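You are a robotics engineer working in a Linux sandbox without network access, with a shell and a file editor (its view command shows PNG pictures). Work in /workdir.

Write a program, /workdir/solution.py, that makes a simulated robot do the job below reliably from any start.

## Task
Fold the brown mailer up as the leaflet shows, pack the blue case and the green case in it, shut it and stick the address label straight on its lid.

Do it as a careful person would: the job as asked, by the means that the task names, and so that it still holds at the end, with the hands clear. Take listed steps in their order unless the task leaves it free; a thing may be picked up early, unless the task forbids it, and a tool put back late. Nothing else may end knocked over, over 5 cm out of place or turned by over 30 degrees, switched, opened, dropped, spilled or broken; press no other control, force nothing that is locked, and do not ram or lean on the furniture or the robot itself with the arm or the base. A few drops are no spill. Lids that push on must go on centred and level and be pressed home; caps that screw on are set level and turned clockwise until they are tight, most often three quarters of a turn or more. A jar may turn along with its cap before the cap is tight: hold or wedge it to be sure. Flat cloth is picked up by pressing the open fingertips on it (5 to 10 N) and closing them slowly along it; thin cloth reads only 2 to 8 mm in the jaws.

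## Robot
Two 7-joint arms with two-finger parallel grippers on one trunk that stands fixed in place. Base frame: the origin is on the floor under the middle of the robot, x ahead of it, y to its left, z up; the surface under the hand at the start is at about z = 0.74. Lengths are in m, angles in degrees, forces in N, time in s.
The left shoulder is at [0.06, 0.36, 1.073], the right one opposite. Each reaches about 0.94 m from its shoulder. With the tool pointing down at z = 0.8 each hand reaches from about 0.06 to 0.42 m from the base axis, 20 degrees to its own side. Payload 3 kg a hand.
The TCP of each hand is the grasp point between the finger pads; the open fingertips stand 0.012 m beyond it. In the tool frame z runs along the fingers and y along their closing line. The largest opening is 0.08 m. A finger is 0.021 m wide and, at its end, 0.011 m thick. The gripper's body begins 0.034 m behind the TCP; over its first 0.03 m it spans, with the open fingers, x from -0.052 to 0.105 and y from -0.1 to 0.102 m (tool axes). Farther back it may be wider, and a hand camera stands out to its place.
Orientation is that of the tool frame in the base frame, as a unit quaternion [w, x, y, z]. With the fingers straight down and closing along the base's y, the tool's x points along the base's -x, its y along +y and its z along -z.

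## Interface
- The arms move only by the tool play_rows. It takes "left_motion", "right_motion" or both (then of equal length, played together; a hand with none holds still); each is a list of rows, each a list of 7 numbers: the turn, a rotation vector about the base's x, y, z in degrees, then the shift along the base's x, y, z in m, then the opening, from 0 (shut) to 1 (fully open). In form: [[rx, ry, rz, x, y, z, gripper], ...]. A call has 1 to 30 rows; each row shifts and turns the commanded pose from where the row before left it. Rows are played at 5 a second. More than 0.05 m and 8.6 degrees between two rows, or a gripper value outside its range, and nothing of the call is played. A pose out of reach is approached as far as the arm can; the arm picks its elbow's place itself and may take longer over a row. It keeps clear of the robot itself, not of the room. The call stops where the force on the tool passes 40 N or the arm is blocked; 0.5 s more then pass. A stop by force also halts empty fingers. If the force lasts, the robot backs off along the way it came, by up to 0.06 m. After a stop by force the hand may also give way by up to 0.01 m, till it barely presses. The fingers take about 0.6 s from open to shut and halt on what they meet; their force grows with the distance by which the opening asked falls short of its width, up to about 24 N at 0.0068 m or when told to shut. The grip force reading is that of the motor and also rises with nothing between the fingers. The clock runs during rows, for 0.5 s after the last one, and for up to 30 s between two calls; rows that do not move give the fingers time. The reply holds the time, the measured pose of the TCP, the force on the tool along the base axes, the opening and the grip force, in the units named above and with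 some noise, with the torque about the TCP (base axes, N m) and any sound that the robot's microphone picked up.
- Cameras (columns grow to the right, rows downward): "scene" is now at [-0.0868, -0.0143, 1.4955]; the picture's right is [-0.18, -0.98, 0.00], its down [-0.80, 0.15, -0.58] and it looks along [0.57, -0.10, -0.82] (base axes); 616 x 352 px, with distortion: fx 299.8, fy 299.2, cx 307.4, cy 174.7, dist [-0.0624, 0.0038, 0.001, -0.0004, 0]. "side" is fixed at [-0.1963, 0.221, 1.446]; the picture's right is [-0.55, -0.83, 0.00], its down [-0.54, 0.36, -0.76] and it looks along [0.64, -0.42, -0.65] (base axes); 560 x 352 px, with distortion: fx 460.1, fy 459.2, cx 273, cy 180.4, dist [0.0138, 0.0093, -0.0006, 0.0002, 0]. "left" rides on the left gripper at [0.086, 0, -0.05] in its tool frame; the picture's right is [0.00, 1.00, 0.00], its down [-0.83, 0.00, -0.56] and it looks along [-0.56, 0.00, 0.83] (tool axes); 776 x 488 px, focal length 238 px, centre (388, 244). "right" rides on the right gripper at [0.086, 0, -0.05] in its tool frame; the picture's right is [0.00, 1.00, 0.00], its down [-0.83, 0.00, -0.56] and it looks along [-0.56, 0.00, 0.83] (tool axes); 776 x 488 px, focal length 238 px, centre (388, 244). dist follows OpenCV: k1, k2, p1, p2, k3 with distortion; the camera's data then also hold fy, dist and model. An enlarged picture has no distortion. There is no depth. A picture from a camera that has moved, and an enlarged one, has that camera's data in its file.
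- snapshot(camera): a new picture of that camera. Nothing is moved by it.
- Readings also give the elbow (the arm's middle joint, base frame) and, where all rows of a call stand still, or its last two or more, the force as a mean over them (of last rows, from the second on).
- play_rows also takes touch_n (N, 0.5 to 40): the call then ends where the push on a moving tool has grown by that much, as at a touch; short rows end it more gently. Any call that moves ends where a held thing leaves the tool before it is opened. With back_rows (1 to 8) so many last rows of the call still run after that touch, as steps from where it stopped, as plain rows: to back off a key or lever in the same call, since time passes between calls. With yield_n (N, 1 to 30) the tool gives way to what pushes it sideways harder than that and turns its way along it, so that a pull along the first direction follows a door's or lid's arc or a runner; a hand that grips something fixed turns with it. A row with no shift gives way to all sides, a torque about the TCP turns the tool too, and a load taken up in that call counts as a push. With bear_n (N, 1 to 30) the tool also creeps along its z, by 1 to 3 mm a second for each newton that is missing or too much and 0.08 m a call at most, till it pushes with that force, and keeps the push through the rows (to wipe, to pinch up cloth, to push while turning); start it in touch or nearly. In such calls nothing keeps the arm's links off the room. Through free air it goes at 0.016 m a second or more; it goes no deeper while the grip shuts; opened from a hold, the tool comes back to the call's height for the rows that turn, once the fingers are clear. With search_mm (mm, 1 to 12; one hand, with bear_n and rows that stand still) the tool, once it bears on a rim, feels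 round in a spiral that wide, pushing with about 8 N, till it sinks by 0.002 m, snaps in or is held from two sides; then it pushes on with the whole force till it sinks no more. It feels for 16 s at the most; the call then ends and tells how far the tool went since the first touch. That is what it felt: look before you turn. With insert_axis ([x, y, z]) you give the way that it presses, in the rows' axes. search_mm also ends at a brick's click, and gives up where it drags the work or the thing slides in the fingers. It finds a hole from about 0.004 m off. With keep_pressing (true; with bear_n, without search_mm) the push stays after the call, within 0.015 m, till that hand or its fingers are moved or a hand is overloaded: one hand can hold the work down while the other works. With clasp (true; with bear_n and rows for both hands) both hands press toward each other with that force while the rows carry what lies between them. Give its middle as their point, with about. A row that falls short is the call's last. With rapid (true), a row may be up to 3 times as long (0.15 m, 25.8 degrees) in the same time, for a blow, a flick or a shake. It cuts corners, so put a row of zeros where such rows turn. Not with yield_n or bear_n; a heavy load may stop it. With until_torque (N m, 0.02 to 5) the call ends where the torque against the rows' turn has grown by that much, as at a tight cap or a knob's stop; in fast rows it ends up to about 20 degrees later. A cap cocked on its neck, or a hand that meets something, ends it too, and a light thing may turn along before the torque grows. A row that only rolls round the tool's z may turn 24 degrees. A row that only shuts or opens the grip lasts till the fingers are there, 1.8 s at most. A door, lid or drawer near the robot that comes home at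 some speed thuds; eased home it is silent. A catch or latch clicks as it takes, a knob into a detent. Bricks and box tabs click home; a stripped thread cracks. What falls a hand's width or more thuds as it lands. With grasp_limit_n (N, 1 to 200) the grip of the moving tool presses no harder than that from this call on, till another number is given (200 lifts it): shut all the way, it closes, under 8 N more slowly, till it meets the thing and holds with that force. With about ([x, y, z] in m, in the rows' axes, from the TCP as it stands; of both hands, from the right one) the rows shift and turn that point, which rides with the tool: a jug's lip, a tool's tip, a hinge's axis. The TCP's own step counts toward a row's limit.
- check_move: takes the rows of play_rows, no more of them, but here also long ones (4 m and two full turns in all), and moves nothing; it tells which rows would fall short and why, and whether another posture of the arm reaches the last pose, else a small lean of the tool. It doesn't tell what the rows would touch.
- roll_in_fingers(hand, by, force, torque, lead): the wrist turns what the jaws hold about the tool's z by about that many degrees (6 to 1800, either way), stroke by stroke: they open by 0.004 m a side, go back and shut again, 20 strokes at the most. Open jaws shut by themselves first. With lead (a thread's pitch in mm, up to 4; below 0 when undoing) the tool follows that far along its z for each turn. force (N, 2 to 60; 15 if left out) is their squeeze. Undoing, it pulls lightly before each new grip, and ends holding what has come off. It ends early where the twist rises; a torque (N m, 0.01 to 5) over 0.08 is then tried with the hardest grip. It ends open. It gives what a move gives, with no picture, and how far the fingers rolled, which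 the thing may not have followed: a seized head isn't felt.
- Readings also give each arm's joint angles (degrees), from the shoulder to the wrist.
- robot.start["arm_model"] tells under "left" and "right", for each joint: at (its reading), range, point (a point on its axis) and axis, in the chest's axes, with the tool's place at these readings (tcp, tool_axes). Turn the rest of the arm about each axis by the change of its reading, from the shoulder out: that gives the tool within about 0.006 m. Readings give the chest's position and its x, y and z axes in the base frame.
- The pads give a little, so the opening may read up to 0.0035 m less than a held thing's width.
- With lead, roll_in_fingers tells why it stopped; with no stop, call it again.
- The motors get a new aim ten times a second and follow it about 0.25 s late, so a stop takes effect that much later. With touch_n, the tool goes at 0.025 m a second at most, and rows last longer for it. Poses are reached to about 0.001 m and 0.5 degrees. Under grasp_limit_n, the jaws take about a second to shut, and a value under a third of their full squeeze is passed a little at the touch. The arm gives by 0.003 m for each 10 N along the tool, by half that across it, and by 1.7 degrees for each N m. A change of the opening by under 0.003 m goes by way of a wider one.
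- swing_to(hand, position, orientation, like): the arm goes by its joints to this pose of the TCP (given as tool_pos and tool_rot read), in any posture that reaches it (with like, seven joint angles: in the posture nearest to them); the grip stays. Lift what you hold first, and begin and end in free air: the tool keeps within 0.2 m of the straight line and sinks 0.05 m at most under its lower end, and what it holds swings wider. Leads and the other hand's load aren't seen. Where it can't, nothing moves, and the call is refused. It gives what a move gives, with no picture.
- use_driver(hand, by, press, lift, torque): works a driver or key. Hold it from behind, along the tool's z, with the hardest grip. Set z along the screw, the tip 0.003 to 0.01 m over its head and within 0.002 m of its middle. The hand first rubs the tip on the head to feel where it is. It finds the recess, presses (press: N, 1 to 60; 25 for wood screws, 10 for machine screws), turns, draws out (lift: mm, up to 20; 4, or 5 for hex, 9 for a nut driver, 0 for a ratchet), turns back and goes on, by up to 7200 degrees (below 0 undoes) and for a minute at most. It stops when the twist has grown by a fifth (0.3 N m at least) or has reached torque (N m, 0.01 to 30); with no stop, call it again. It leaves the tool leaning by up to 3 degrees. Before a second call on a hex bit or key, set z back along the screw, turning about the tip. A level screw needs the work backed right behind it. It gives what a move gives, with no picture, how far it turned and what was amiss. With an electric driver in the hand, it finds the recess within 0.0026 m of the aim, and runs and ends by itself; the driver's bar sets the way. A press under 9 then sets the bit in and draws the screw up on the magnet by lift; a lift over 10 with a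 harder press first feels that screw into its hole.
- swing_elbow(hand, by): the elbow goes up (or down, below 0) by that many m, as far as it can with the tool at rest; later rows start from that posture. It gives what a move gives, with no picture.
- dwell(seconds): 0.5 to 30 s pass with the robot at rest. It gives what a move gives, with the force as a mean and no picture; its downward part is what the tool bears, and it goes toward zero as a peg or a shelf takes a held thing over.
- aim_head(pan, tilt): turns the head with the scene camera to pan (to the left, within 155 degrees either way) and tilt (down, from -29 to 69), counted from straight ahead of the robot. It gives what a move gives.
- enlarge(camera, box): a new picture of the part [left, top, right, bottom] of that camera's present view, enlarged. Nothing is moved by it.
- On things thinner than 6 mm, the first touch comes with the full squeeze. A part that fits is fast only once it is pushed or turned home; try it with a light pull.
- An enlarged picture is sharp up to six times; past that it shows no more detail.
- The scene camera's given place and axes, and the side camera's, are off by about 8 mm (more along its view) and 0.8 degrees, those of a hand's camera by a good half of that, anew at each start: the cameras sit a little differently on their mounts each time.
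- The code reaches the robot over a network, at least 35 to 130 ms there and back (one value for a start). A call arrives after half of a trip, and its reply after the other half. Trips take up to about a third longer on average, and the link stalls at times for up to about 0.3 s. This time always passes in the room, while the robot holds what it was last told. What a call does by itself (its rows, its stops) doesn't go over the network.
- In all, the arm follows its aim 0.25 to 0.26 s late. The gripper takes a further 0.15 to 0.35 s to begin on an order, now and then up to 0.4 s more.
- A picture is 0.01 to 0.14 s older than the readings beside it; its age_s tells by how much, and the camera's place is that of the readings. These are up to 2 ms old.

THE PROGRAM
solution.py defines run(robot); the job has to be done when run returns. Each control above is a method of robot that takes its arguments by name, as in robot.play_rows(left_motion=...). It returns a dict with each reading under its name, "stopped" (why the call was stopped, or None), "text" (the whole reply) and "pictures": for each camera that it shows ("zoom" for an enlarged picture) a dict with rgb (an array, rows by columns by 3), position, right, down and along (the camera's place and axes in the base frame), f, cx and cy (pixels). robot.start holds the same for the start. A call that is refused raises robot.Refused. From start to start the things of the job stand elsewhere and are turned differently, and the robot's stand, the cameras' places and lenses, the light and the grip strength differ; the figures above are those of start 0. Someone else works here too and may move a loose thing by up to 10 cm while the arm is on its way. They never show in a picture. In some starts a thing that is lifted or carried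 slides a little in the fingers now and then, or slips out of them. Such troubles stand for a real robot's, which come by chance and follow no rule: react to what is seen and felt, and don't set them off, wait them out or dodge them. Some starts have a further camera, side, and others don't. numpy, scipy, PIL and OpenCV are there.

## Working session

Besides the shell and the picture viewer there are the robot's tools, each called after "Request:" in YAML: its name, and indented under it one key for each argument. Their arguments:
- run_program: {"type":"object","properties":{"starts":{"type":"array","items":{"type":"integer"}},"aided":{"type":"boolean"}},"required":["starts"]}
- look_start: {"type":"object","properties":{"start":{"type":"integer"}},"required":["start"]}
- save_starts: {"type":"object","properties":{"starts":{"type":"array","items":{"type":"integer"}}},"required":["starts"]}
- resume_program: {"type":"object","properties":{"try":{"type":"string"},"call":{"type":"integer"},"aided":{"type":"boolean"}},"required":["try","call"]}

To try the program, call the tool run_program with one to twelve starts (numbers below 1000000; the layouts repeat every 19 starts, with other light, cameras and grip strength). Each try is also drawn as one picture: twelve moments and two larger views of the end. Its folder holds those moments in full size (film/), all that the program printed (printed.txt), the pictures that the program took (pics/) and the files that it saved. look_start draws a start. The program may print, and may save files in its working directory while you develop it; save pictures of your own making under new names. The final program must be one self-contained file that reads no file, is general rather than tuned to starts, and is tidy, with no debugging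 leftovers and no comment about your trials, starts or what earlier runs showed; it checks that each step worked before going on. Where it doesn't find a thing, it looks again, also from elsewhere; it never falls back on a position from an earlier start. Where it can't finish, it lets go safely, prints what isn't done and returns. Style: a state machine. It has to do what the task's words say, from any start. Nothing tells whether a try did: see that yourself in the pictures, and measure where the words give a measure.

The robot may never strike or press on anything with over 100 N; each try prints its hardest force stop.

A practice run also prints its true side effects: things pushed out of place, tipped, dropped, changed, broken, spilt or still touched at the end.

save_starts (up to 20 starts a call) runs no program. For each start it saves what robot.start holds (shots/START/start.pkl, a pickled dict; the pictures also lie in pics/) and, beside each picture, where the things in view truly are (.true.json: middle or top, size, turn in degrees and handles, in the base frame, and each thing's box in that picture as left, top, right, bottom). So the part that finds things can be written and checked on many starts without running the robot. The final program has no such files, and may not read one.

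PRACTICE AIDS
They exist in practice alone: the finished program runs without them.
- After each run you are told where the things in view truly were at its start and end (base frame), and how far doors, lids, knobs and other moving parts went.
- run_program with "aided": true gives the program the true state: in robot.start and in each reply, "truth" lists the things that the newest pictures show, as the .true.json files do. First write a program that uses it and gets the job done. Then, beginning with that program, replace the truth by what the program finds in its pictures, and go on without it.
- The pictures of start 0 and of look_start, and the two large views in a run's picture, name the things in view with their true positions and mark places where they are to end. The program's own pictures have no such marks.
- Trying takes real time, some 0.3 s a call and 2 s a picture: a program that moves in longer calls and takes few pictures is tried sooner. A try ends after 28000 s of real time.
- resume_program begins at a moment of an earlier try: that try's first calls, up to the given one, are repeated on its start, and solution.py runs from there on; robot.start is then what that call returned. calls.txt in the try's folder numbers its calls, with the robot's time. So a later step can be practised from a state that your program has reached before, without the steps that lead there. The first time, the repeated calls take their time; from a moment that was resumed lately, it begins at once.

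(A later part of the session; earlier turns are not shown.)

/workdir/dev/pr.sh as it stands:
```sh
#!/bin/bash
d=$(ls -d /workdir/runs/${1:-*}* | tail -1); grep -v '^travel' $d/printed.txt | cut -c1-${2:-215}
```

```bash
cd /workdir
dev/pr.sh 055 230 | sed -E 's/ ([lr][fb]e|[lr]ow)=(8[89]|9[01])//g'; ls runs/055*/ runs/055*/pics | head -120
```

```text
hold     t=310 r p[143.4   1.1  18.1] e[-0.6  1.1  6.9] F[-1.4 -4.5 22.9] T[-5.7 -6.3  2. ] w63.8 
shape t=310 rwt=-1 lwt=82 row=-0 riw=1 liw=98 rbe=65 rfe=86 llw=-0 site [ 466. -105.  740.] -93.2
beside   t=319 l p[-78.7 113.7  41.4] e[ 0.3 -2.4  0.7] F[-0.7  0.5  0.1] T[ 0.2 -4.  -3. ] w59.7 
near     t=321 l p[-80.6  97.1  41.6] e[-1.6  1.   0.9] F[-1.8  2.9 -0.6] T[ -1.8  -3.1 -10. ] w59.5  | rwt=-1 row=3 riw=1 rbe=65 rfe=86 bw=75 liw=98 lwt=82 BW=74 @[ 0. -2.  6.] 0 3
pushed   t=323 l p[-80.   90.2  40.9] e[-1.   0.1  0.2] F[-3.9  3.3  1. ] T[ -8.8  -3.5 -14. ] w59.2  | riw=1 row=3 rbe=65 rfe=86 bw=75 liw=98 lwt=82 BW=75 @[ 0. -5.  6.] 1 3
SQUARED t=325 rwt=-0 riw=1 row=-0 rbe=65 rfe=86 llw=-1 rlw=0 lwt=82 liw=98 site [ 463. -106.  740.] -92.2
beside   t=328 l p[ -79.3 -119.    41.3] e[-0.2 -2.9  0.6] F[ 0.2  0.4 -0.3] T[-0.3  8.   0. ] w59.7 
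near     t=330 l p[-79.1 -96.8  40. ] e[-0.  -0.7 -0.7] F[ 0.9 -1.7 -0.1] T[ 4.   0.2 -1. ] w59.6  | rwt=-1 riw=1 rbe=65 rfe=86 fw=88 liw=98 lwt=82 @[-0.  2.  2.] -1 0
pushed   t=332 l p[-79.6 -91.9  40.9] e[-0.5 -1.8  0.2] F[-0.7 -3.9  0.1] T[4.  0.2 0. ] w59.3  | rwt=-1 riw=1 rbe=65 rfe=86 fw=90 liw=98 lwt=82 @[-0.  5.  2.] -2 0
SQUARED t=333 rwt=-1 riw=1 row=-0 rbe=65 rfe=86 rlw=0 lwt=82 liw=98 fw=90 site [ 467. -106.  740.] -93.2
hold     t=349 l p[-77.   -9.   74.4] e[ 0.1 -1.1  6.7] F[-3.3 -3.9 22.3] T[-50.4 -12.8  -5. ] w45.9 
HELD t=349 lwt=88 liw=91 riw=1 rwt=-1 llw=-0 row=0 rbe=65 rlw=0 rfe=86 site [ 466. -114.  740.] -95.3
feel     t=364 r p[172.    0.8  14.5] e[ 0.2  0.8 -2.6] F[0.6 0.5 3.3] T[-5.4 25.6  4. ] w74.2 
feel     t=366 r p[170.1   0.3  15.7] e[ 1.   0.3 -1.4] F[3.5 0.5 3.8] T[-9.5 26.2  5. ] w74.4 
feel     t=368 r p[170.    0.3  15.7] e[ 0.9  0.3 -1.4] F[3.1 0.7 4.1] T[-9.9 20.2  1. ] w74.4 
met      t=371 r p[169.9   0.2  15.6] e[1.3 0.2 0.8] F[ 4.5 -1.5  5.8] T[-6.8 19.5  8. ] w74.5 
lifted   t=374 r p[167.5   0.4  31.3] e[ 1.4  0.4 -0.9] F[ 4.7 -1.   0.3] T[ 0.5 -5.  -1. ] w74.9  | lwt=94 riw=4 rwt=4 liw=86 row=4 rbe=64 rfe=86 fw=90 BW=70 @[-0.  1.  1.] 0 0
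86       t=378 r p[110.8  -1.3  72.6] e[ 1.  -1.3 -2.1] F[ 0.5  0.5 -0.1] T[-4.2  1.6  2. ] w74.1  | lwt=94 liw=85 rfe=86 rbe=64 BW=71 @[-0.  1.  1.] 0 0
RAISE    t=379 r p[148.8  -0.5  90.3] e[ 1.3 -0.5  0.7] F[-0.6 -0.4 -0.5] T[-2.7 -3.3  1. ] w74.1  | lwt=94 liw=85 rbe=64 rfe=86 BW=71 @[-0.  1.  1.] 0 0
feel     t=391 r p[172.8   0.9  15.1] e[ 0.3  0.9 -2.1] F[0.9 0.7 2.7] T[-7.  21.4 -2. ] w74.1 
feel     t=393 r p[171.    1.4  16.3] e[ 1.3  1.4 -0.9] F[4.3 0.5 3.7] T[-6.7 18.5  7. ] w74.5 
feel     t=395 r p[170.9   1.3  16.3] e[ 1.3  1.3 -0.9] F[4.4 0.4 2.4] T[-8.  21.3  6. ] w74.5 
met      t=398 r p[170.8   1.3  16.2] e[1.1 1.3 1.3] F[3.7 0.8 3.5] T[-8.4 25.3  3. ] w74.6 
lifted   t=401 r p[168.2   0.8  31.3] e[ 1.2  0.8 -1. ] F[ 3.8 -0.3  0.2] T[-3.1 -9.3 -3. ] w74.3  | lwt=94 riw=7 rwt=6 liw=85 row=2 rbe=64 rfe=86 fw=90 BW=71 @[0. 0. 1.] 0 0
86       t=405 r p[111.5   1.3  73.9] e[ 0.6  1.3 -0.9] F[-0.3  0.7 -1. ] T[-3.8 -2.4 -4. ] w74.1  | lwt=94 liw=85 rbe=64 rfe=86 riw=1 BW=71 @[0. 0. 1.] 0 0
RAISE    t=406 r p[148.5  -1.   88.8] e[-0.  -1.  -0.9] F[-1.6  0.3 -0.1] T[1.9 1.2 0. ] w74.1  | lwt=94 liw=85 riw=1 rbe=64 rfe=86 BW=71 @[0. 0. 1.] 0 0
feel     t=418 r p[171.3   0.8  15.7] e[-0.1  0.8  0.3] F[-0.3  0.3 -0.7] T[ 0.9  1.1 -1. ] w74.3 
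feel     t=420 r p[170.7  -0.9  16.1] e[ 1.1 -0.9  0.7] F[3.8 0.9 0. ] T[-2.5 -5.2 -3. ] w74.3 
met      t=423 r p[170.3   0.9  14. ] e[1.8 0.9 1.7] F[ 5.8 -2.5  5.3] T[-5.2 13.6  9. ] w74.6 
lifted   t=426 r p[168.   -0.3  31.5] e[ 1.1 -0.3  1.8] F[3.8 0.6 0.8] T[-4.2 -9.4  1. ] w74.7  | lwt=94 riw=7 rwt=6 liw=85 row=2 rbe=64 rfe=85 fw=90 BW=72 @[-0.  1.  1.] 0 0
86       t=430 r p[109.6  -0.   76.2] e[-0.1 -0.   4.1] F[0.6 1.1 2.8] T[  4.1 -11.7   1. ] w74.5  | lwt=94 liw=85 riw=81 rfe=85 rbe=64 rwt=10 BW=72 @[-1.  1.  1.] 0 0
RAISE    t=432 r p[149.   -0.3  88.5] e[ 1.6 -0.3  1.4] F[ 0.6 -0.4 -0.9] T[-1.4  3.9  3. ] w74.0  | lwt=94 liw=85 riw=39 rwt=2 rbe=64 rfe=85 BW=72 @[-1.  1.  1.] 0 0
behind   t=437 r p[180.6  -6.9  50.8] e[ 0.6 -0.9  2.5] F[ 0.3 -0.1 -0.5] T[-1.1  0.9 -1. ] w0.3  | lwt=94 riw=61 liw=85 rwt=8 row=7 fw=90 rfe=85 rbe=64 BW=70 @[0. 0. 1.] 0 0
up       t=440 r p[121.1  -6.4  79.1] e[ 0.5 -0.4  1.4] F[1.6 0.2 0.9] T[-3.3  2.7  0. ] w73.4  | lwt=94 rwt=12 riw=76 liw=85 row=57 rfe=87 rbe=74 BW=70 @[0. 0. 1.] 0 0
flat     t=442 r p[75.6 -6.4 61.9] e[ 0.9 -0.4  2.9] F[-0.   1.3  2.4] T[-0.9 -1.1  0. ] w50.4  | riw=97 lwt=94 rwt=12 row=78 liw=85 rbe=84 BW=72 @[0. 0. 1.] 0 0
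down     t=445 r p[65.2 -6.3 37.9] e[ 0.2 -0.3  2.9] F[-0.9  0.2  0.2] T[ 0.6  4.1 -4. ] w43.8  | riw=128 lwt=94 rwt=11 liw=85 fw=90 BW=72 @[0. 0. 1.] 0 0
shut     t=447 r p[79.9 -6.7 36.2] e[-0.1 -0.7  1.2] F[-3.7 -0.6  0.8] T[ 8.6  4.8 -7. ] w8.7  | riw=125 lwt=94 rwt=53 liw=85 fw=90 BW=72 @[1. 0. 1.] 0 0
palm     t=452 r p[81.1 -6.8 27.5] e[ 1.1 -0.8  3.2] F[-1.7 -1.5 10.8] T[-33.2   1.1  -7. ] w14.4 
LEFT TOOL row 3
seated   t=459 r p[79.6 -7.2 25.4] e[-0.4 -1.2  6.9] F[ 1.4 -5.9 23. ] T[1.8 2.2 3. ] w14.5 ['heard: click', 'stopped in row 3 (right hand): the held thing left the tool; the commanded pose is now the measured oneclock: 454.4']
opened   t=460 r p[76.6 -6.1 31.5] e[ 0.6 -0.1 -3.5] F[ 0.9 -0.6 -0.2] T[ 1.2 -1.9  1. ] w36.3  | riw=87 lwt=94 rwt=92 liw=85 fw=90 BW=72 @[ 1. -1.  1.] 0 0
ROLL     t=463 r p[63.7 -5.7 90.4] e[ 1.7  0.3 -1.6] F[ 0.  -0.5 -0.5] T[-1.  -0.1  0. ] w69.8  | lwt=94 rwt=92 liw=85 riw=87 BW=70 @[ 1. -1.  1.] 0 0
shape t=463 lwt=94 rwt=92 liw=85 riw=87 rlw=0 llw=-0 site [ 467. -114.  740.] -95.2
shape t=463 lwt=94 rwt=92 liw=85 riw=87 rlw=0 llw=-0 site [ 467. -114.  740.] -95.2
pushed   t=476 r p[116.3  34.  107.7] e[ 0.2  0.5 -1. ] F[0.5 1.  0.9] T[-4.3  2.6  3. ] w55.7  | lwt=95 rlw=61 liw=84 llw=-1 rwt=92 lid=20 fw=91 BW=73 @[  7. -17.   2.] -13 0
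swept    t=479 r p[ 58.9  56.6 109.4] e[1.8 1.1 0.7] F[3.5 0.9 2.3] T[0.4 7.1 7. ] w55.7  | rlw=138 lwt=95 liw=84 lid=9 tuck=-8 llw=-1 rwt=92 bw=71 BW=72 @[ 3. -8.  3.] -7 1
squeezed t=486 r p[ 58.1  47.6 109.3] e[1.  2.6 0.6] F[2.9 1.3 1.1] T[ 1.1 -0.9 -7. ] w7.4  | rlw=172 lwt=95 liw=84 lid=20 tuck=-8 llw=-1 rwt=92 bw=71 BW=71 @[ 3. -9.  3.] -7 1
WING t=490 lwt=95 liw=84 rlw=101 llw=-1 fw=90 rwt=92 bw=71 lid=10 site [ 458. -116.  740.] -102.0
hold     t=506 r p[76.3 -6.6 70.9] e[-0.8  1.2  8.2] F[-0.3 -4.7 27.2] T[-28.8   0.9  -3. ] w46.1 
shape t=506 rwt=95 riw=86 rlw=101 lwt=94 liw=85 fw=90 site [ 457. -115.  740.] -102.1
pushed   t=517 l p[-118.1   35.2  109.2] e[-2.   1.7  0.5] F[-0.1  0.8  0.6] T[-0.4  2.   1. ] w55.7  | rwt=95 llw=19 riw=86 rlw=101 lwt=94 fw=90 BW=73 @[-1. -1.  2.] 2 0
swept    t=521 l p[-61.4  58.7 110.7] e[-4.4  3.2  2. ] F[-6.   3.6  3.4] T[ 11.2 -14.   15. ] w56.3  | rwt=94 llw=33 riw=86 lwt=94 rlw=104 liw=85 BW=72 @[ 8. 14.  6.] -10 3
squeezed t=523 l p[-69.5  54.1 112.4] e[-12.5   9.1   3.7] F[-19.3  12.1   7.8] T[ 44.8 -18.1  23. ] w2.2  | rwt=93 riw=87 rlw=106 lwt=94 fw=91 lid=19 BW=73 @[13. -7.  7.] 0 4
WING t=528 rwt=92 riw=87 rlw=110 fw=91 bw=72 llw=17 lid=11 lwt=93 site [ 455. -130.  740.] -107.0
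case     t=539 l p[-271.2  148.5   19.8] e[-1.1 -1.   1.8] F[0.1 0.2 0. ] T[-1.8  2.6 -1. ] w51.1 
before   t=546 l p[-26.4 -50.8  89.4] e[-0.4  1.2  1.4] F[ 0.1 -0.8 -0.3] T[ 2.   3.7 -1. ] w51.1 
nudged   t=548 l p[-26.   -1.   73.7] e[ 0.  -0.   1.7] F[ 0.  -0.7 -0.2] T[6.  0.7 2. ] w51.1  | rwt=92 riw=87 lwt=93 liw=86 fw=91 BW=62 @[-0.  1.  2.] -1 1
lowered  t=550 l p[-25.9   0.   53.4] e[0.1 0.  7.4] F[-5.1 -5.9 17.3] T[-49.3   1.2 -14. ] w51.1  | rwt=92 riw=87 lwt=93 liw=86 fw=91 BW=57 @[-0.  1.  2.] -1 0
released t=552 l p[-25.1  -0.1  55.3] e[ 0.9 -0.1  9.3] F[-0.4 -0.4  1.8] T[ 7.8 -1.9  1. ] w58.9  | rwt=92 riw=87 lwt=93 liw=86 fw=91 BW=58 @[1. 1. 2.] -1 1
[(array([395. , 175.3,   8. ]), 6, 0), (array([ 3.2,  0.1, 12. ]), 0, 1)]
PACKED t=555 rwt=92 riw=87 fw=91 rlw=101 bw=56 lwt=93 lid=7 site [ 456. -130.  740.] -107.0
case     t=565 l p[-417.8  166.1   16.7] e[ 0.9 -0.6 -1.3] F[-0.1  0.1 -0.2] T[0. 0. 0.] w51.0 
before   t=573 l p[-27.6 -52.   89.9] e[-1.6 -0.   1.9] F[-0.1 -1.  -0.5] T[-1.8  2.6 -3. ] w51.0 
nudged   t=575 l p[-28.7  -1.9  72.7] e[-2.7 -0.9  0.7] F[-0.8 -0.7 -1.5] T[ 3.8  1.2 -3. ] w51.0  | rwt=92 riw=87 lwt=93 liw=86 fw=91 BW=59 @[1. 0. 3.] 0 2
lowered  t=576 l p[-27.4  -1.4  54.3] e[-1.4 -1.4  4.3] F[-2.9 -3.7  9.8] T[-21.5   1.8  -8. ] w51.0  | rwt=92 riw=87 lwt=93 liw=86 fw=91 BW=57 @[1. 0. 2.] 0 1
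released t=580 l p[-26.1  -1.3  55.9] e[-0.1 -1.3  5.9] F[-1.5  0.2  2.8] T[ 4.3 -3.9 -1. ] w58.7  | rwt=92 riw=87 lwt=93 liw=86 fw=91 BW=57 @[1. 0. 2.] 0 1
[(array([ 4.8, -1.5, 28. ]), 0, 1), (array([ 2.9, -0.9, 12. ]), 0, 1)]
PACKED t=583 rwt=92 riw=87 fw=91 rlw=101 bw=56 lwt=93 lid=7 site [ 456. -131.  740.] -107.0
hold     t=603 l p[-79.8 -33.   72. ] e[0.7 1.  8. ] F[-2.7 -6.1 26.6] T[-12.4  -4.   -3. ] w0.1 
shape t=603 lwt=94 rwt=92 liw=86 riw=87 fw=91 site [ 456. -131.  740.] -107.6
pinch    t=613 r p[ 34.5 117.2 168.8] e[-1.5 -1.4  0.5] F[-0.4  0.2  2.1] T[-6.5 10.5 -7. ] w1.8  | lwt=95 tuck=26 liw=84 rlw=101 lid=7 fw=91 llw=16 bw=57 BW=57 @[1. 1. 1.] -0 0
bent     t=618 r p[ 34.5  93.9 152.8] e[-1.5 -3.1  0.3] F[-4.2 -7.3 -0.8] T[-50.1  -7.5  35. ] w2.0  | lwt=95 tuck=97 liw=84 rlw=101 lid=-5 fw=91 bw=57 llw=16 BW=62 @[2. 8. 6.] 1 5
back     t=620 r p[ 35.4  50.7 179.6] e[-0.6 -0.1  3.5] F[ 1.1  1.9 -0.9] T[ -0.2 -15.8 -12. ] w2.0  | lwt=96 tuck=44 liw=84 rlw=101 lid=13 fw=91 bw=70 BW=72 @[2. 5. 3.] -0 2
CREASED t=622 lwt=96 liw=84 tuck=45 fw=91 llw=8 rlw=101 bw=70 lid=4 site [ 459. -134.  740.] -108.0
tipped   t=628 r p[ 34.2  58.  163.1] e[-1.8  2.   5. ] F[ 1.5  1.9 -0.3] T[-2.5 -1.9  1. ] w51.7  | lwt=96 tuck=67 liw=84 lid=18 rlw=101 fw=91 llw=-4 bw=70 rwt=92 BW=71 @[ 0. -1.  2.] -1 0
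bent     t=631 r p[ 34.1  49.7 150.4] e[-1.9  0.7  6.3] F[ 0.5 -0.   3.7] T[-8.5  0.4  4. ] w51.7  | lwt=96 tuck=105 liw=84 rlw=101 lid=18 fw=91 llw=-3 rwt=92 bw=70 BW=71 @[ 0. -1.  2.] -1 0
LEFT TOOL row 8
roof     t=634 r p[ 34.   43.1 130.9] e[-2.   0.1  2.1] F[-3.8 -0.5  9. ] T[-10.1   2.   -8. ] w31.5 ['stopped in row 8 (right hand): the held thing left the tool; the commanded pose is now the measured oneclock: 633.9'] | lwt=96 
free     t=635 r p[ 34.6  42.6 130.9] e[-1.4 -0.4  2.1] F[-1.2 -0.6  7.8] T[-2.9 -0.9 -4. ] w31.6  | tuck=116 lid=38 rlw=101 lwt=95 liw=84 rwt=92 llw=-3 bw=64 BW=65 @[ 0. -1.  2.] -1 0
146      t=640 r p[35.9 -0.8 92.7] e[-0.1  0.  -0.3] F[ 0.4 -0.1  0.9] T[0.6 1.3 4. ] w31.2  | tuck=114 lid=81 rlw=101 rwt=92 riw=88 lwt=95 fw=91 llw=-3 BW=66 @[2. 3. 1.] 0 0
in       t=642 r p[35.2 -6.7 80.2] e[-0.8  0.1  0.6] F[-0.1 -0.4  2.8] T[-1.9  2.5 -4. ] w31.0  | tuck=114 lid=89 rwt=92 rlw=101 riw=88 fw=91 lwt=95 llw=-3 BW=68 @[2. 5. 1.] 0 0
178      t=647 r p[ 36.8 -15.6  80.7] e[0.8 1.  4.2] F[ 2.   0.  10.2] T[31.6 -3.4 -3. ] w51.5  | lid=104 rwt=92 tuck=68 rlw=101 riw=88 lwt=94 llw=-34 fw=83 BW=66 @[  3. -12.   1.] 0 0
home     t=650 r p[ 36.8 -15.7  80.5] e[0.8 0.8 2.2] F[1.1 0.2 7.4] T[29.7 -4.  -5. ] w51.9  | lid=104 rwt=92 tuck=68 rlw=101 riw=88 lwt=94 llw=-35 fw=83 BW=66 @[  3. -12.   1.] 0 0
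CLOSED t=652 tuck=68 lwt=94 llw=-11 lid=61 rlw=101 liw=86 rwt=92 riw=88 site [ 442. -130.  740.] -110.2
END      t=652 r p[ 30.8   0.5 153. ] e[-2.7 -1.4 -0.3] F[ 0.8 -0.9 -0.4] T[-1.3  0.6  2. ] w51.7  | tuck=68 lwt=94 llw=-11 lid=61 rlw=101 liw=86 rwt=92 riw=88 BW=67 @[0. 0. 1.] 0 0
runs/055_start8/:
calls.txt
film
film.png
pics
printed.txt
solution.py

runs/055_start8/pics:
253_scene.json
253_scene.png
255_right.json
255_right.png
256_scene.json
256_scene.png
264_right.json
264_right.png
265_scene.json
265_scene.png
266_scene.json
266_scene.png
267_zoom.json
267_zoom.png
268_zoom.json
268_zoom.png
269_left.json
269_left.png
270_scene.json
270_scene.png
276_left.json
276_left.png
278_left.json
278_left.png
280_right.json
280_right.png
281_scene.json
281_scene.png
282_zoom.json
282_zoom.png
283_zoom.json
283_zoom.png
284_left.json
284_left.png
285_scene.json
285_scene.png
288_left.json
288_left.png
290_left.json
290_left.png
292_right.json
292_right.png
293_scene.json
293_scene.png
294_zoom.json
294_zoom.png
295_zoom.json
295_zoom.png
297_left.json
297_left.png
298_scene.json
298_scene.png
307_right.json
307_right.png
308_scene.json
308_scene.png
309_zoom.json
309_zoom.png
310_zoom.json
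310_zoom.png
311_right.json
311_right.png
312_scene.json
312_scene.png
326_right.json
326_right.png
328_right.json
328_right.png
330_right.json
330_right.png
331_right.json
331_right.png
332_scene.json
332_scene.png
346_right.json
346_right.png
348_right.json
348_right.png
350_right.json
350_right.png
351_right.json
351_right.png
352_scene.json
352_scene.png
364_right.json
364_right.png
367_right.json
367_right.png
369_right.json
369_right.png
370_right.json
370_right.png
371_scene.json
371_scene.png
374_right.json
374_right.png
376_right.json
376_right.png
378_right.json
378_right.png
380_right.json
380_right.png
382_right.json
382_right.png
392_right.json
392_right.png
394_zoom.json
394_zoom.png
395_right.json
395_right.png
396_scene.json
```

View /workdir/runs/055_start8/film.png

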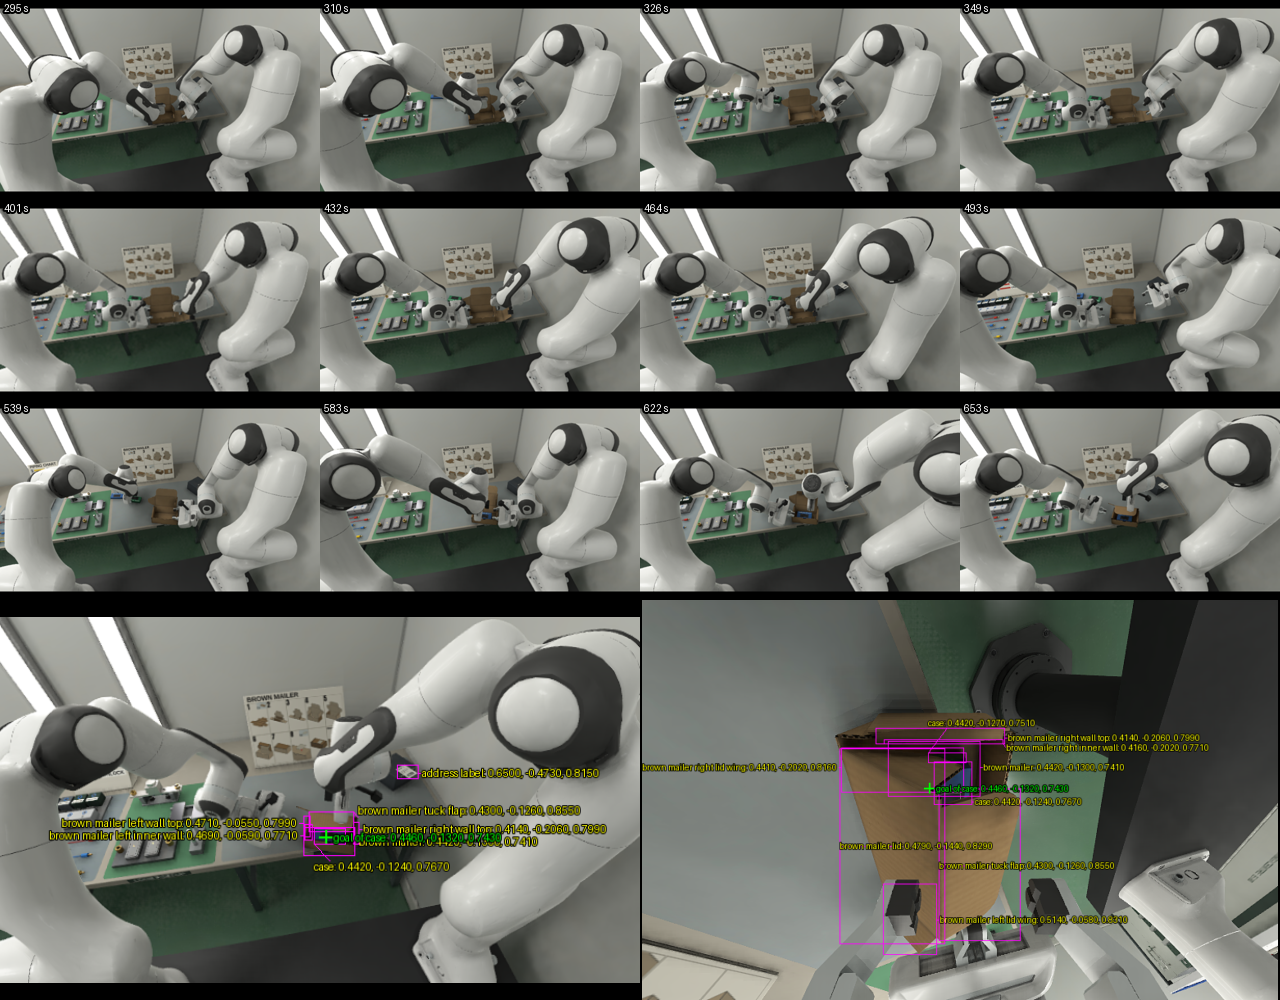

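```bash
cd /workdir; ls runs/055*/pics | grep zoom.png | tr '\n' ' '; cat dev/mont.py; cat dev/mock.py
```

```text
267_zoom.png 268_zoom.png 282_zoom.png 283_zoom.png 294_zoom.png 295_zoom.png 309_zoom.png 310_zoom.png 394_zoom.png 397_zoom.png 398_zoom.png 401_zoom.png 402_zoom.png 420_zoom.png 421_zoom.png 435_zoom.png 436_zoom.png 453_zoom.png 454_zoom.png 455_zoom.png 475_zoom.png 476_zoom.png 496_zoom.png 497_zoom.png 498_zoom.png 513_zoom.png 514_zoom.png 531_zoom.png 532_zoom.png 544_zoom.png 557_zoom.png 558_zoom.png 559_zoom.png import sys,glob,os,cv2,numpy as np
# usage: mont.py rundir [cols] [scale] [first:last] [pattern]
d=sys.argv[1]
if not os.path.isdir(d): d=sorted(glob.glob('/workdir/runs/'+('*' if d=='last' else d+'*')),key=lambda p:(int(os.path.basename(p).split('_')[0])))[-1]
cols=int(sys.argv[2]) if len(sys.argv)>2 else 3
sc=float(sys.argv[3]) if len(sys.argv)>3 else 1
fs=sorted([f for f in glob.glob(d+'/pics/*'+(sys.argv[5] if len(sys.argv)>5 else '')+'*.png') if not os.path.basename(f).startswith('000_')],key=lambda f:int(os.path.basename(f).split('_')[0]))
if len(sys.argv)>4: fs=eval('fs[%s]'%sys.argv[4]) if ':' in sys.argv[4] else [fs[int(i)] for i in sys.argv[4].split(',') if i]
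w,h=int(616*sc),int(370*sc)
W=np.zeros((h*((len(fs)+cols-1)//cols),w*cols,3),np.uint8)
for j,f in enumerate(fs):
    i=cv2.imread(f); k=min(w/i.shape[1],h/i.shape[0]); i=cv2.resize(i,None,fx=k,fy=k,interpolation=cv2.INTER_AREA if k<1 else cv2.INTER_CUBIC)[:h,:w]
    i=np.clip(255*(i/max(60,np.percentile(i,99)))**0.8,0,255).astype(np.uint8)
    cv2.putText(i,os.path.basename(f)[:-4],(3,14),0,0.5,(0,255,255),1)
    W[(j//cols)*h:(j//cols)*h+i.shape[0],(j%cols)*w:(j%cols)*w+i.shape[1]]=i
cv2.imwrite('/tmp/m.png',W); print(d,len(fs))
"""Offline mock: blank with plastic creases + two floating compliant hands, robot-like API."""
import numpy as np, mujoco, cv2, ast
from scipy.spatial.transform import Rotation as Rot
A=np.array
def arc(cx,cy,r,a0,a1,n=4): return [(cx+r*np.cos(a),cy+r*np.sin(a)) for a in np.radians(np.linspace(a0,a1,n))]
def rect(x0,x1,y0,y1): return [(x0,y0),(x1,y0),(x1,y1),(x0,y1)]
MU=[.85]
P={}  # name: parent, pivot, axis, polys, crease length
P['base']=(None,None,None,[rect(-74.5,74.5,-45.6,45.6)]+[[(s*x,y) for x,y in q] for s in(1,-1) for q in(rect(74.5,83.2,11,45.6),rect(74.5,83.2,-45.6,-11),rect(79.5,83.2,-11,11))],0)
P['fw']=('base',(0,-45.6),(-1,0),[rect(-80,-11,-103.5,-45.6),rect(11,80,-103.5,-45.6),rect(-11,11,-93,-45.6)],160)
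P['bw']=('base',(0,45.6),(1,0),[rect(-80,80,45.6,103.6)],160)
P['lid']=('bw',(0,103.6),(1,0),[rect(-72,72,103.6,191.2)],144)
P['tuck']=('lid',(0,191.2),(1,0),[[(-67.5,191.2),(67.5,191.2)]+arc(47.5,222,20,0,90)+arc(-47.5,222,20,90,180)],135)
for s,n in((1,'r'),(-1,'l')):
    m=lambda q:[(s*x,y) for x,y in q]
    ear=[(80,49),(121,49),(121,86),(97,101.5),(80,101.5)]
    P[n+'fe']=('fw',(s*80,-75),(0,-s),[m([(x,-y) for x,y in ear])],52)
    P[n+'be']=('bw',(s*80,75),(0,-s),[m(ear)],52)
    P[n+'ow']=('base',(s*83.2,0),(0,-s),[m(rect(83.2,141.3,-46.5,46.5))],91)
    P[n+'wt']=(n+'ow',(s*141.3,0),(0,-s),[m(rect(141.3,148,-42.5,42.5))],85)
    P[n+'iw']=(n+'wt',(s*148,0),(0,-s),[m([(148,-42.3),(204.5,-39.5),(204.5,39.5),(148,42.3)]),m(rect(204.5,207.5,-9,9))],85)
    P[n+'w']=('lid',(s*72,145),(0,-s),[m([(72,106),(88,111),(103,121),(114,132),(121,143),(121,167),(72,184)])],78)
FULL={'fw':'front wall','bw':'back wall','lid':'lid','tuck':'tuck flap'}
for n,w in(('r','right'),('l','left')): FULL.update({n+'fe':w+' front ear',n+'be':w+' back ear',n+'ow':w+' outer wall',n+'wt':w+' wall top',n+'iw':w+' inner wall',n+'w':w+' lid wing'})
SETX=[0,14,21,31,40,58,88,113,132,141,147,180,400]; SETY=[0,0,4,10,15.5,27,44.5,59,72,78,83,104,320]
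MX=[0,6,12,21,40,88,147,400]; MY=[0,.042,.065,.095,.135,.185,.23,.26]
def vs(v): return ' '.join('%.6f'%x for x in np.ravel(v))
def build(c,yaw,edge,cases):
    meshes=[]
    def mesh(v): meshes.append('<mesh name="m%d" vertex="%s"/>'%(len(meshes),vs(A(v)/1000))); return 'm%d'%(len(meshes)-1)
    def panel(n):
        par,piv,ax,polys,L=P[n]
        s='<body name="%s" %s>'%(n,'pos="%f %f 0.7415" euler="0 0 %f"'%(c[0],c[1],yaw) if par is None else '')
        s+='<joint type="free" damping="0.00002"/>' if par is None else '<joint name="%s" pos="%s" axis="%s" armature="0.00001" damping="%f" range="-170 178"/>'%(n,vs(A([*piv,0])/1000),vs([*ax,0]),L*1e-5)
        for i,q in enumerate(polys): s+='<geom name="%s.%d" type="mesh" mesh="%s" density="150" friction="0.45" rgba=".8 .6 .38 1"/>'%(n,i,mesh([(x,y,z) for x,y in q for z in(-1.5,1.5)]))
        if n=='base': s+='<site name="rslot" pos=".0765 0 0" size=".001"/><site name="lslot" pos="-.0765 0 0" size=".001"/>'
        if n[1:]=='iw': s+='<site name="%s" pos="%f 0 0" size=".001"/>'%(n,.206 if n[0]=='r' else -.206)
        return s+''.join(panel(k) for k in P if P[k][0]==n)+'</body>'
    def hand(h,y):
        g=lambda n,v,col,mu=MU[0]:'<body gravcomp="1"><geom name="%s.%s" type="mesh" mesh="%s" mass=".001" priority="1" friction="%f .004" condim="4" rgba="%s 1" contype="%d" conaffinity="%d"/></body>'%(h,n,mesh(v),mu,col,2 if h=='left' else 4,5 if h=='left' else 3)
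        box=lambda x,y,z:[(a,b,c_) for a in x for b in y for c_ in z]
        s='<body name="%s" pos="0.45 %f 1.02" quat="0 0 1 0" gravcomp="1"><joint type="free"/><inertial pos="0 0 0" mass="3" diaginertia=".03 .03 .03"/>'%(h,y)
        s+=g('body',[(a*t,b*w,z) for t,w,z in((14,98,-34),(20,102,-40),(23,102,-60),(27,100,-85),(27,80,-110)) for a in(1,-1) for b in(1,-1)],'.9 .9 .9',.6)
        s+=g('block',box((-52,-20),(-13,13),(-46,-83)),'.6 .6 .9',.6)
        Rc=Rot.from_euler('y',-34,degrees=True).as_matrix()
        s+=g('cam',A(box((-12.5,12.5),(-12.5,12.5),(-12.5,12.5)))@Rc.T+[95,0,-67],'.9 .3 .3',.6)
        s+=g('stick',[(x,b,z+d) for x,z in((30,-97),(85,-72)) for b in(-6,6) for d in(-5,5)],'.5 .3 .3',.6)
        s+=g('link7',[(x,y_,z) for x,y_ in arc(0,0,45,0,330,12) for z in(-110,-260)],'.8 .8 .8',.6)
        for k in(1,-1):
            s+='<body name="%s%d" gravcomp="1"><joint name="%s%d" type="slide" axis="0 %d 0" range="0 .04" damping="60" armature=".5"/><inertial pos="0 0 0" mass=".05" diaginertia="1e-5 1e-5 1e-5"/>'%(h,k,h,k,k)
            s+=g('fin%d'%k,[(a*t,k*y_,z) for t,ys,z in((8.75,(1.2,11),12),(10.5,(1.5,25),-23),(10.5,(1.5,26),-36)) for a in(1,-1) for y_ in ys],'.35 .35 .35')
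            s+=g('pad%d'%k,box((-8.5,8.5),(0,8*k),(-6,11.2)),'.15 .15 .15')+'</body>'
        return s+'</body>'
    body=panel('base')+hand('left',.25)+hand('right',-.3)
    for i,(x,y,z,a) in enumerate(cases): body+='<body name="case%d" pos="%f %f %f" euler="0 0 %f"><freejoint/><geom name="case%d." type="box" size=".049 .026 .008" mass=".05" friction=".45" rgba="%s 1"/></body>'%(i,x,y,z,a,i,('.2 .3 .9','.2 .8 .4')[i])
    ex=''.join('<exclude body1="%s1" body2="%s-1"/>'%(h,h) for h in('left','right'))+'<exclude body1="row" body2="riw"/><exclude body1="low" body2="liw"/>'*0
    eq=''.join('<joint joint1="%s1" joint2="%s-1" solref=".004 1" solimp=".999 .9999 .001"/>'%(h,h) for h in('left','right'))
    eq+=''.join('<connect site1="%siw" site2="%sslot" active="false" solref=".01 1"/>'%(n,n) for n in 'rl')
    return mujoco.MjModel.from_xml_string('''<mujoco><option timestep="0.002" integrator="implicitfast" cone="elliptic" impratio="100"/>
<default><geom solref=".005 1" solimp=".98 .995 .001"/></default><asset>%s</asset><worldbody>
<geom name="table." type="box" size=".4 .9 .02" pos="%f 0 .72" priority="1" friction=".3" rgba=".55 .62 .66 1"/>%s</worldbody><contact>%s</contact><equality>%s</equality></mujoco>'''%(''.join(meshes),edge+.4,body,ex,eq))
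class Mock:
    class Refused(Exception): pass
    def __init__(s,c=(.5,0),yaw=-90,edge=.35,cases=(),law='plateau',seed=0,sets=None,gain=1,dahl=1.,now=None):
        s.m=m=build(c,yaw,edge,cases); s.d=d=mujoco.MjData(m); s.rng=np.random.default_rng(seed); s.law=law; s.nc=len(cases)
        s.J=[n for n in P if n!='base']; s.jid=A([m.joint(n).id for n in s.J]); s.qa=m.jnt_qposadr[s.jid]; s.L=A([P[n][4] for n in s.J])/160*gain
        s.peak=np.zeros(len(s.J))+14.; s.rest=np.zeros(len(s.J)); s.latch={'r':False,'l':False}
        for n,v in (sets or {}).items():
            i=s.J.index(n); s.rest[i]=v; s.peak[i]=max(14,np.interp(abs(v),SETY[1:],SETX[1:])); d.qpos[s.qa[i]]=np.radians(v)
        for n,v in (now or {}).items(): d.qpos[s.qa[s.J.index(n)]]=np.radians(v)
        s.dahl=np.sign(s.rest)*dahl; s.th=np.degrees(d.qpos[s.qa])
        s.H={}
        for h in('left','right'):
            b=m.body(h); da=m.jnt_dofadr[b.jntadr[0]]; m.dof_damping[da:da+3]=170; m.dof_damping[da+3:da+6]=2
            f=[m.joint(h+k).id for k in('1','-1')]; d.qpos[m.jnt_qposadr[f]]=.04
            s.H[h]=dict(b=b.id,da=da,qa=m.jnt_qposadr[b.jntadr[0]],fq=m.jnt_qposadr[f],fd=m.jnt_dofadr[f],g=1.,lim=24.,keep=False,F=np.zeros(3),T=np.zeros(3),gf=0,off=np.zeros(3))
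        for h,H in s.H.items(): H['p'],H['R']=s.pose(h); H['ap'],H['aR']=s.pose(h)
        s.frames=[]; s.film=0; s.touch={}; s.sounds=[]; s.hi=np.zeros(len(s.J)); s.view=dict(); s.maxF=0
        s.step(.3); s.start=s.reply(None); s.start['arm_model']=ast.literal_eval(open('/workdir/runs/002_start4/printed.txt').read().split('\n')[1]); s.start['pictures']={}
    def pose(s,h): b=s.H[h]['b']; return s.d.xpos[b].copy(),s.d.xmat[b].reshape(3,3).copy()
    def creases(s):
        th=np.degrees(s.d.qpos[s.qa]); s.hi=np.maximum(s.hi,th)
        s.peak=np.maximum(s.peak,abs(th)); e=s.peak-np.interp(s.peak,SETX,SETY)
        s.rest=np.clip(s.rest,th-e,th+e)
        band=.5+.1*abs(s.rest); s.dahl=np.clip(s.dahl-(th-s.th)/2.5,-1,1); s.th=th
        k=np.interp(s.peak,MX,MY)/(e+2*band)
        s.m.jnt_stiffness[s.jid]=k*s.L*57.3; s.m.qpos_spring[s.qa]=np.radians(s.rest+band*(s.dahl-np.sign(s.rest)))
        for i,n in enumerate('rl'):
            if not s.latch[n] and th[s.J.index(n+'iw')]>50 and np.linalg.norm(s.d.site_xpos[s.m.site(n+'iw').id]-s.d.site_xpos[s.m.site(n+'slot').id])<.003: s.latch[n]=True; s.sounds.append('a click'); s.d.eq_active[2+i]=1
    def step(s,T,fn=None):
        m,d=s.m,s.d; n=max(1,int(round(T/.008))); e=np.zeros(3); q=np.zeros(4); q2=np.zeros(4)
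        for i in range(n):
            if fn: fn((i+1)/n)
            for h,H in s.H.items():
                p,R=s.pose(h); H['ap']+=(H['p']-H['ap'])*.06; mujoco.mju_mat2Quat(q,(H['R']@H['aR'].T).ravel()); mujoco.mju_quat2Vel(e,q,1)
                mujoco.mju_axisAngle2Quat(q2,e/(np.linalg.norm(e)+1e-12),np.linalg.norm(e)*.06); M=np.zeros(9); mujoco.mju_quat2Mat(M,q2); H['aR']=M.reshape(3,3)@H['aR']
                mujoco.mju_mat2Quat(q,(H['aR']@R.T).ravel()); mujoco.mju_quat2Vel(e,q,1)
                F=2600*(H['ap']+H['off']-p); Tq=34*e; d.xfrc_applied[H['b']]=[*F,*Tq]; v=d.qvel[H['da']:H['da']+6]
                H['F']=H['F']*.8+.2*(170*v[:3]-F); H['T']=H['T']*.8+.2*(2*R@v[3:]-Tq)
                w=d.qpos[H['fq']].sum(); H['gf']=np.clip((H['g']*.08-w)*3500,-H['lim'],24); d.qfrc_applied[H['fd']]=H['gf']; m.dof_damping[H['fd']]=300
            s.creases()
            mujoco.mj_step(m,d,4)
            if i%5==0:
                f=np.zeros(6)
                for j in range(d.ncon):
                    a,b=sorted([m.geom(int(g)).name for g in d.contact[j].geom],key=lambda x:not x.startswith(('left','right')))
                    if a.startswith(('left','right')):
                        mujoco.mj_contactForce(m,d,j,f); k=a[0].upper()+a.split('.')[1][:3]+'-'+(b if b.startswith(('left','right')) else b.split('.')[0]); s.touch[k]=max(s.touch.get(k,0),f[0])
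            if s.film and d.time>=s.nextf: s.nextf+=s.film; s.shot()
    def ang(s): return dict(zip(s.J,np.degrees(s.d.qpos[s.qa])))
    def truth(s):
        b=s.m.body('base').id; R=s.d.xmat[b].reshape(3,3)
        T=[dict(name='brown mailer',centre=s.d.xpos[b].tolist(),yaw=np.degrees(np.arctan2(R[1,0],R[0,0])),tilt=np.degrees(np.arccos(min(1,R[2,2]))),exact=True)]
        for i in range(s.nc):
            b=s.m.body('case%d'%i).id; R=s.d.xmat[b].reshape(3,3); T.append(dict(name='case',centre=s.d.xpos[b].tolist(),yaw=np.degrees(np.arctan2(R[1,0],R[0,0]))))
        return T+[dict(name='brown mailer '+FULL[n],now=a) for n,a in s.ang().items()]
    def reply(s,stopped):
        r=dict(clock=round(s.d.time,1),stopped=stopped,text='\n'.join('sound: '+x for x in s.sounds),truth=s.truth(),pictures={}); s.sounds=[]
        r['chest position']=[0,0,1.0723]; r['chest axes']=np.eye(3).tolist()
        for h,H in s.H.items():
            p,R=s.pose(h); q=Rot.from_matrix(R).as_quat()
            r.update({h+'_tool_pos':p-H['off'],h+'_tool_rot':[q[3],*q[:3]],h+'_force':H['F'].copy(),h+'_ft_torque':H['T'].copy(),h+'_gripper_width':s.d.qpos[H['fq']].sum(),h+'_gripper_force':abs(H['gf']),h+'_joint angles':H.get('q',[-30,0,0,120,0,50,0])})
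        return r
    def reset(s,h): H=s.H[h]; H['p'],H['R']=s.pose(h); H['p']=H['p']-H['off']; H['keep']=False
    def play_rows(s,left_motion=None,right_motion=None,touch_n=None,bear_n=None,keep_pressing=False,grasp_limit_n=None,rapid=False,insert_axis=None):
        rows={h:A(v,float) for h,v in(('left',left_motion),('right',right_motion)) if v is not None}; N=len(next(iter(rows.values()))); assert N<=30; stop=None
        for h,v in rows.items():
            assert (np.linalg.norm(v[:,:3],axis=1)<=8.6).all() and (np.linalg.norm(v[:,3:6],axis=1)<=.05).all() and (v[:,6]>=0).all() and (v[:,6]<=1).all()
            if s.H[h]['keep']: s.reset(h)
            if grasp_limit_n: s.H[h]['lim']=min(24,grasp_limit_n)
        F0={h:s.H[h]['F'].copy() for h in rows}
        for i in range(N):
            T=max(.2,max(np.linalg.norm(v[i,3:6]) for v in rows.values())/.025) if touch_n else .2
            for h,v in rows.items():
                if not v[i,:6].any() and abs(v[i,6]-s.H[h]['g'])>.04: T=max(T,.9)
            n=int(round(T/.04))
            for k in range(n):
                for h,v in rows.items():
                    H=s.H[h]; H['p']=H['p']+v[i,3:6]/n; H['R']=Rot.from_rotvec(v[i,:3]/n,degrees=True).as_matrix()@H['R']; H['g']=v[i,6]
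                    if bear_n: z=H['R'][:,2] if insert_axis is None else A(insert_axis); H['p']=H['p']+z*(.016 if -H['F']@z<.4 and not v[i,:6].any() else np.clip((bear_n+H['F']@z)*.001,-.02,.02))*.04
                    if touch_n and np.linalg.norm(H['F']-F0[h])>touch_n: stop='touch'
                for H in s.H.values():
                    s.maxF=max(s.maxF,np.linalg.norm(H['F']))
                    if np.linalg.norm(H['F'])>40: stop='force'
                if stop: break
                s.step(.04)
            if stop: break
        if stop:
            for h in s.H:
                if stop=='force' or not s.H[h]['keep']: s.reset(h)
        s.step(.5); r=s.reply(stop)
        if bear_n:
            for h in rows:
                if keep_pressing: s.H[h]['keep']=True
        return r
    def dwell(s,seconds): s.step(seconds); return s.reply(None)
    def swing_to(s,hand,position,orientation,like=None):
        H=s.H[hand]; H['q']=like; s.d.qpos[H['qa']:H['qa']+7]=[*position,*orientation]; mujoco.mj_forward(s.m,s.d); H['p'],H['R']=s.pose(hand); H['ap'],H['aR']=s.pose(hand); H['keep']=False; s.step(.1); return s.reply(None)
    def snapshot(s,camera): return dict(truth=s.truth(),pictures={},text='',stopped=None)
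    enlarge=lambda s,camera,box:s.snapshot(camera)
    def log(s,t=''):
        a=s.ang(); T=s.truth()[0]
        print('%-10s t=%.0f'%(t,s.d.time),' '.join('%s=%.0f%s'%(n,a[n],'(%.0f)'%h if h>a[n]+6 else '') for n,h in zip(s.J,s.hi) if abs(a[n])>1.5 or h>8),'| at %.1f %.1f z%.1f yaw%.1f tilt%.0f'%(*(A(T['centre'])*1000-[500,0,741.5]),T['yaw']+90,T['tilt']),'latch' *sum(s.latch.values()),'|',' '.join('%s:%.0f'%kv for kv in s.touch.items() if kv[1]>.15))
        s.touch={}; s.hi=np.degrees(s.d.qpos[s.qa])
    def roll(s,dt,**view): s.film=dt; s.nextf=s.d.time; s.view=view
    def shot(s,**kw):
        v=dict(az=-25,el=25,at=(.52,0,.81),size=.42,W=300,Hh=230); v.update(s.view); v.update(kw); W,Hh=v['W'],v['Hh']
        az,el=np.radians([v['az'],v['el']]); f=A([np.cos(el)*np.cos(az),-np.cos(el)*np.sin(az),-np.sin(el)]); r=np.cross(f,[0,0,1]); r/=np.linalg.norm(r); dn=np.cross(f,r); D=1.5
        u,w=np.meshgrid((np.arange(W)-W/2)/W*v['size']/D,(np.arange(Hh)-Hh/2)/W*v['size']/D); V=(f+u[...,None]*r+w[...,None]*dn).reshape(-1,3); V/=np.linalg.norm(V,axis=1)[:,None]
        g=np.zeros(len(V),np.int32); dist=np.zeros(len(V)); nr=np.zeros(len(V)*3)
        mujoco.mj_multiRay(s.m,s.d,A(v['at'])-D*f,V.ravel(),None,1,-1,g,dist,nr,len(V),5)
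        sh=.45+.55*abs(nr.reshape(-1,3)@A([-.5,.3,.81])); im=(s.m.geom_rgba[g,2::-1]*sh[:,None]*255*(g>=0)[:,None]).reshape(Hh,W,3); bid=s.m.geom_bodyid[g].reshape(Hh,W)
        im[1:][bid[1:]!=bid[:-1]]*=.4; im[:,1:][bid[:,1:]!=bid[:,:-1]]*=.4; im=im.astype('u1').copy(); cv2.putText(im,'%.1f'%s.d.time,(2,12),0,.45,(0,255,255),1); s.frames.append(im)
    def save(s,cols=5,path='/tmp/m.png'):
        F=s.frames+[s.frames[0]*0]*(-len(s.frames)%cols); cv2.imwrite(path,np.vstack([np.hstack(F[i:i+cols]) for i in range(0,len(F),cols)]))
if __name__=='__main__':
    import time
    t=time.time(); r=Mock(sets=dict(fw=80,bw=80,rfe=90,rbe=90,riw=20)); r.step(1); print(time.time()-t); r.log(); t=time.time(); r.shot(size=.8); r.shot(az=60); print(time.time()-t); r.save(2)
```

```bash
cd /workdir; python dev/mont.py 055 3 0.8 0,3,8,13,15,16,19,22,24,26,29,31 zoom; cp /tmp/m.png /tmp/m1.png; cat runs/055*/pics/394_zoom.json; echo; cat runs/055*/pics/395_right.json; ls runs/048*/pics | grep png | tr '\n' ' '
```

```text
/workdir/runs/055_start8 12
{"position": [-0.079, -0.0158, 1.5067], "right": [-0.1815, -0.9834, 0.0], "down": [-0.7175, 0.1324, -0.6839], "along": [0.6725, -0.1241, -0.7296], "f": 1417.4, "cx": 318.0, "cy": 57.8, "age_s": 0.021}
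{"position": [0.37, -0.1676, 0.8807], "right": [0.0858, 0.9963, -0.0049], "down": [0.8221, -0.068, 0.5652], "along": [0.5628, -0.0525, -0.8249], "f": 237.6, "cx": 388.0, "cy": 244.0, "age_s": 0.041}000_left.png 000_right.png 000_scene.png 000_side.png 001_scene.png 002_right.png 003_scene.png 015_right.png 016_scene.png 017_right.png 018_scene.png 029_right.png 030_scene.png 031_right.png 032_scene.png 034_right.png 035_scene.png 036_left.png 037_scene.png 047_right.png 048_scene.png 062_right.png 064_right.png 067_right.png 069_left.png 070_scene.png 079_right.png 080_scene.png 094_right.png 096_right.png 098_right.png 099_right.png 101_scene.png 110_right.png 118_right.png 119_right.png 120_scene.png 129_right.png 132_right.png 133_right.png 134_scene.png 145_right.png 146_right.png 147_scene.png 154_right.png 156_right.png 157_scene.png 166_left.png 167_scene.png 177_left.png 178_left.png 179_scene.png 185_left.png 187_left.png 188_scene.png 200_left.png 202_left.png 204_left.png 205_left.png 206_scene.png 218_left.png 220_left.png 222_left.png 223_left.png 224_scene.png 236_left.png 238_left.png 240_left.png 241_left.png 242_scene.png 254_left.png 256_left.png 258_left.png 259_scene.png 260_zoom.png 
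```

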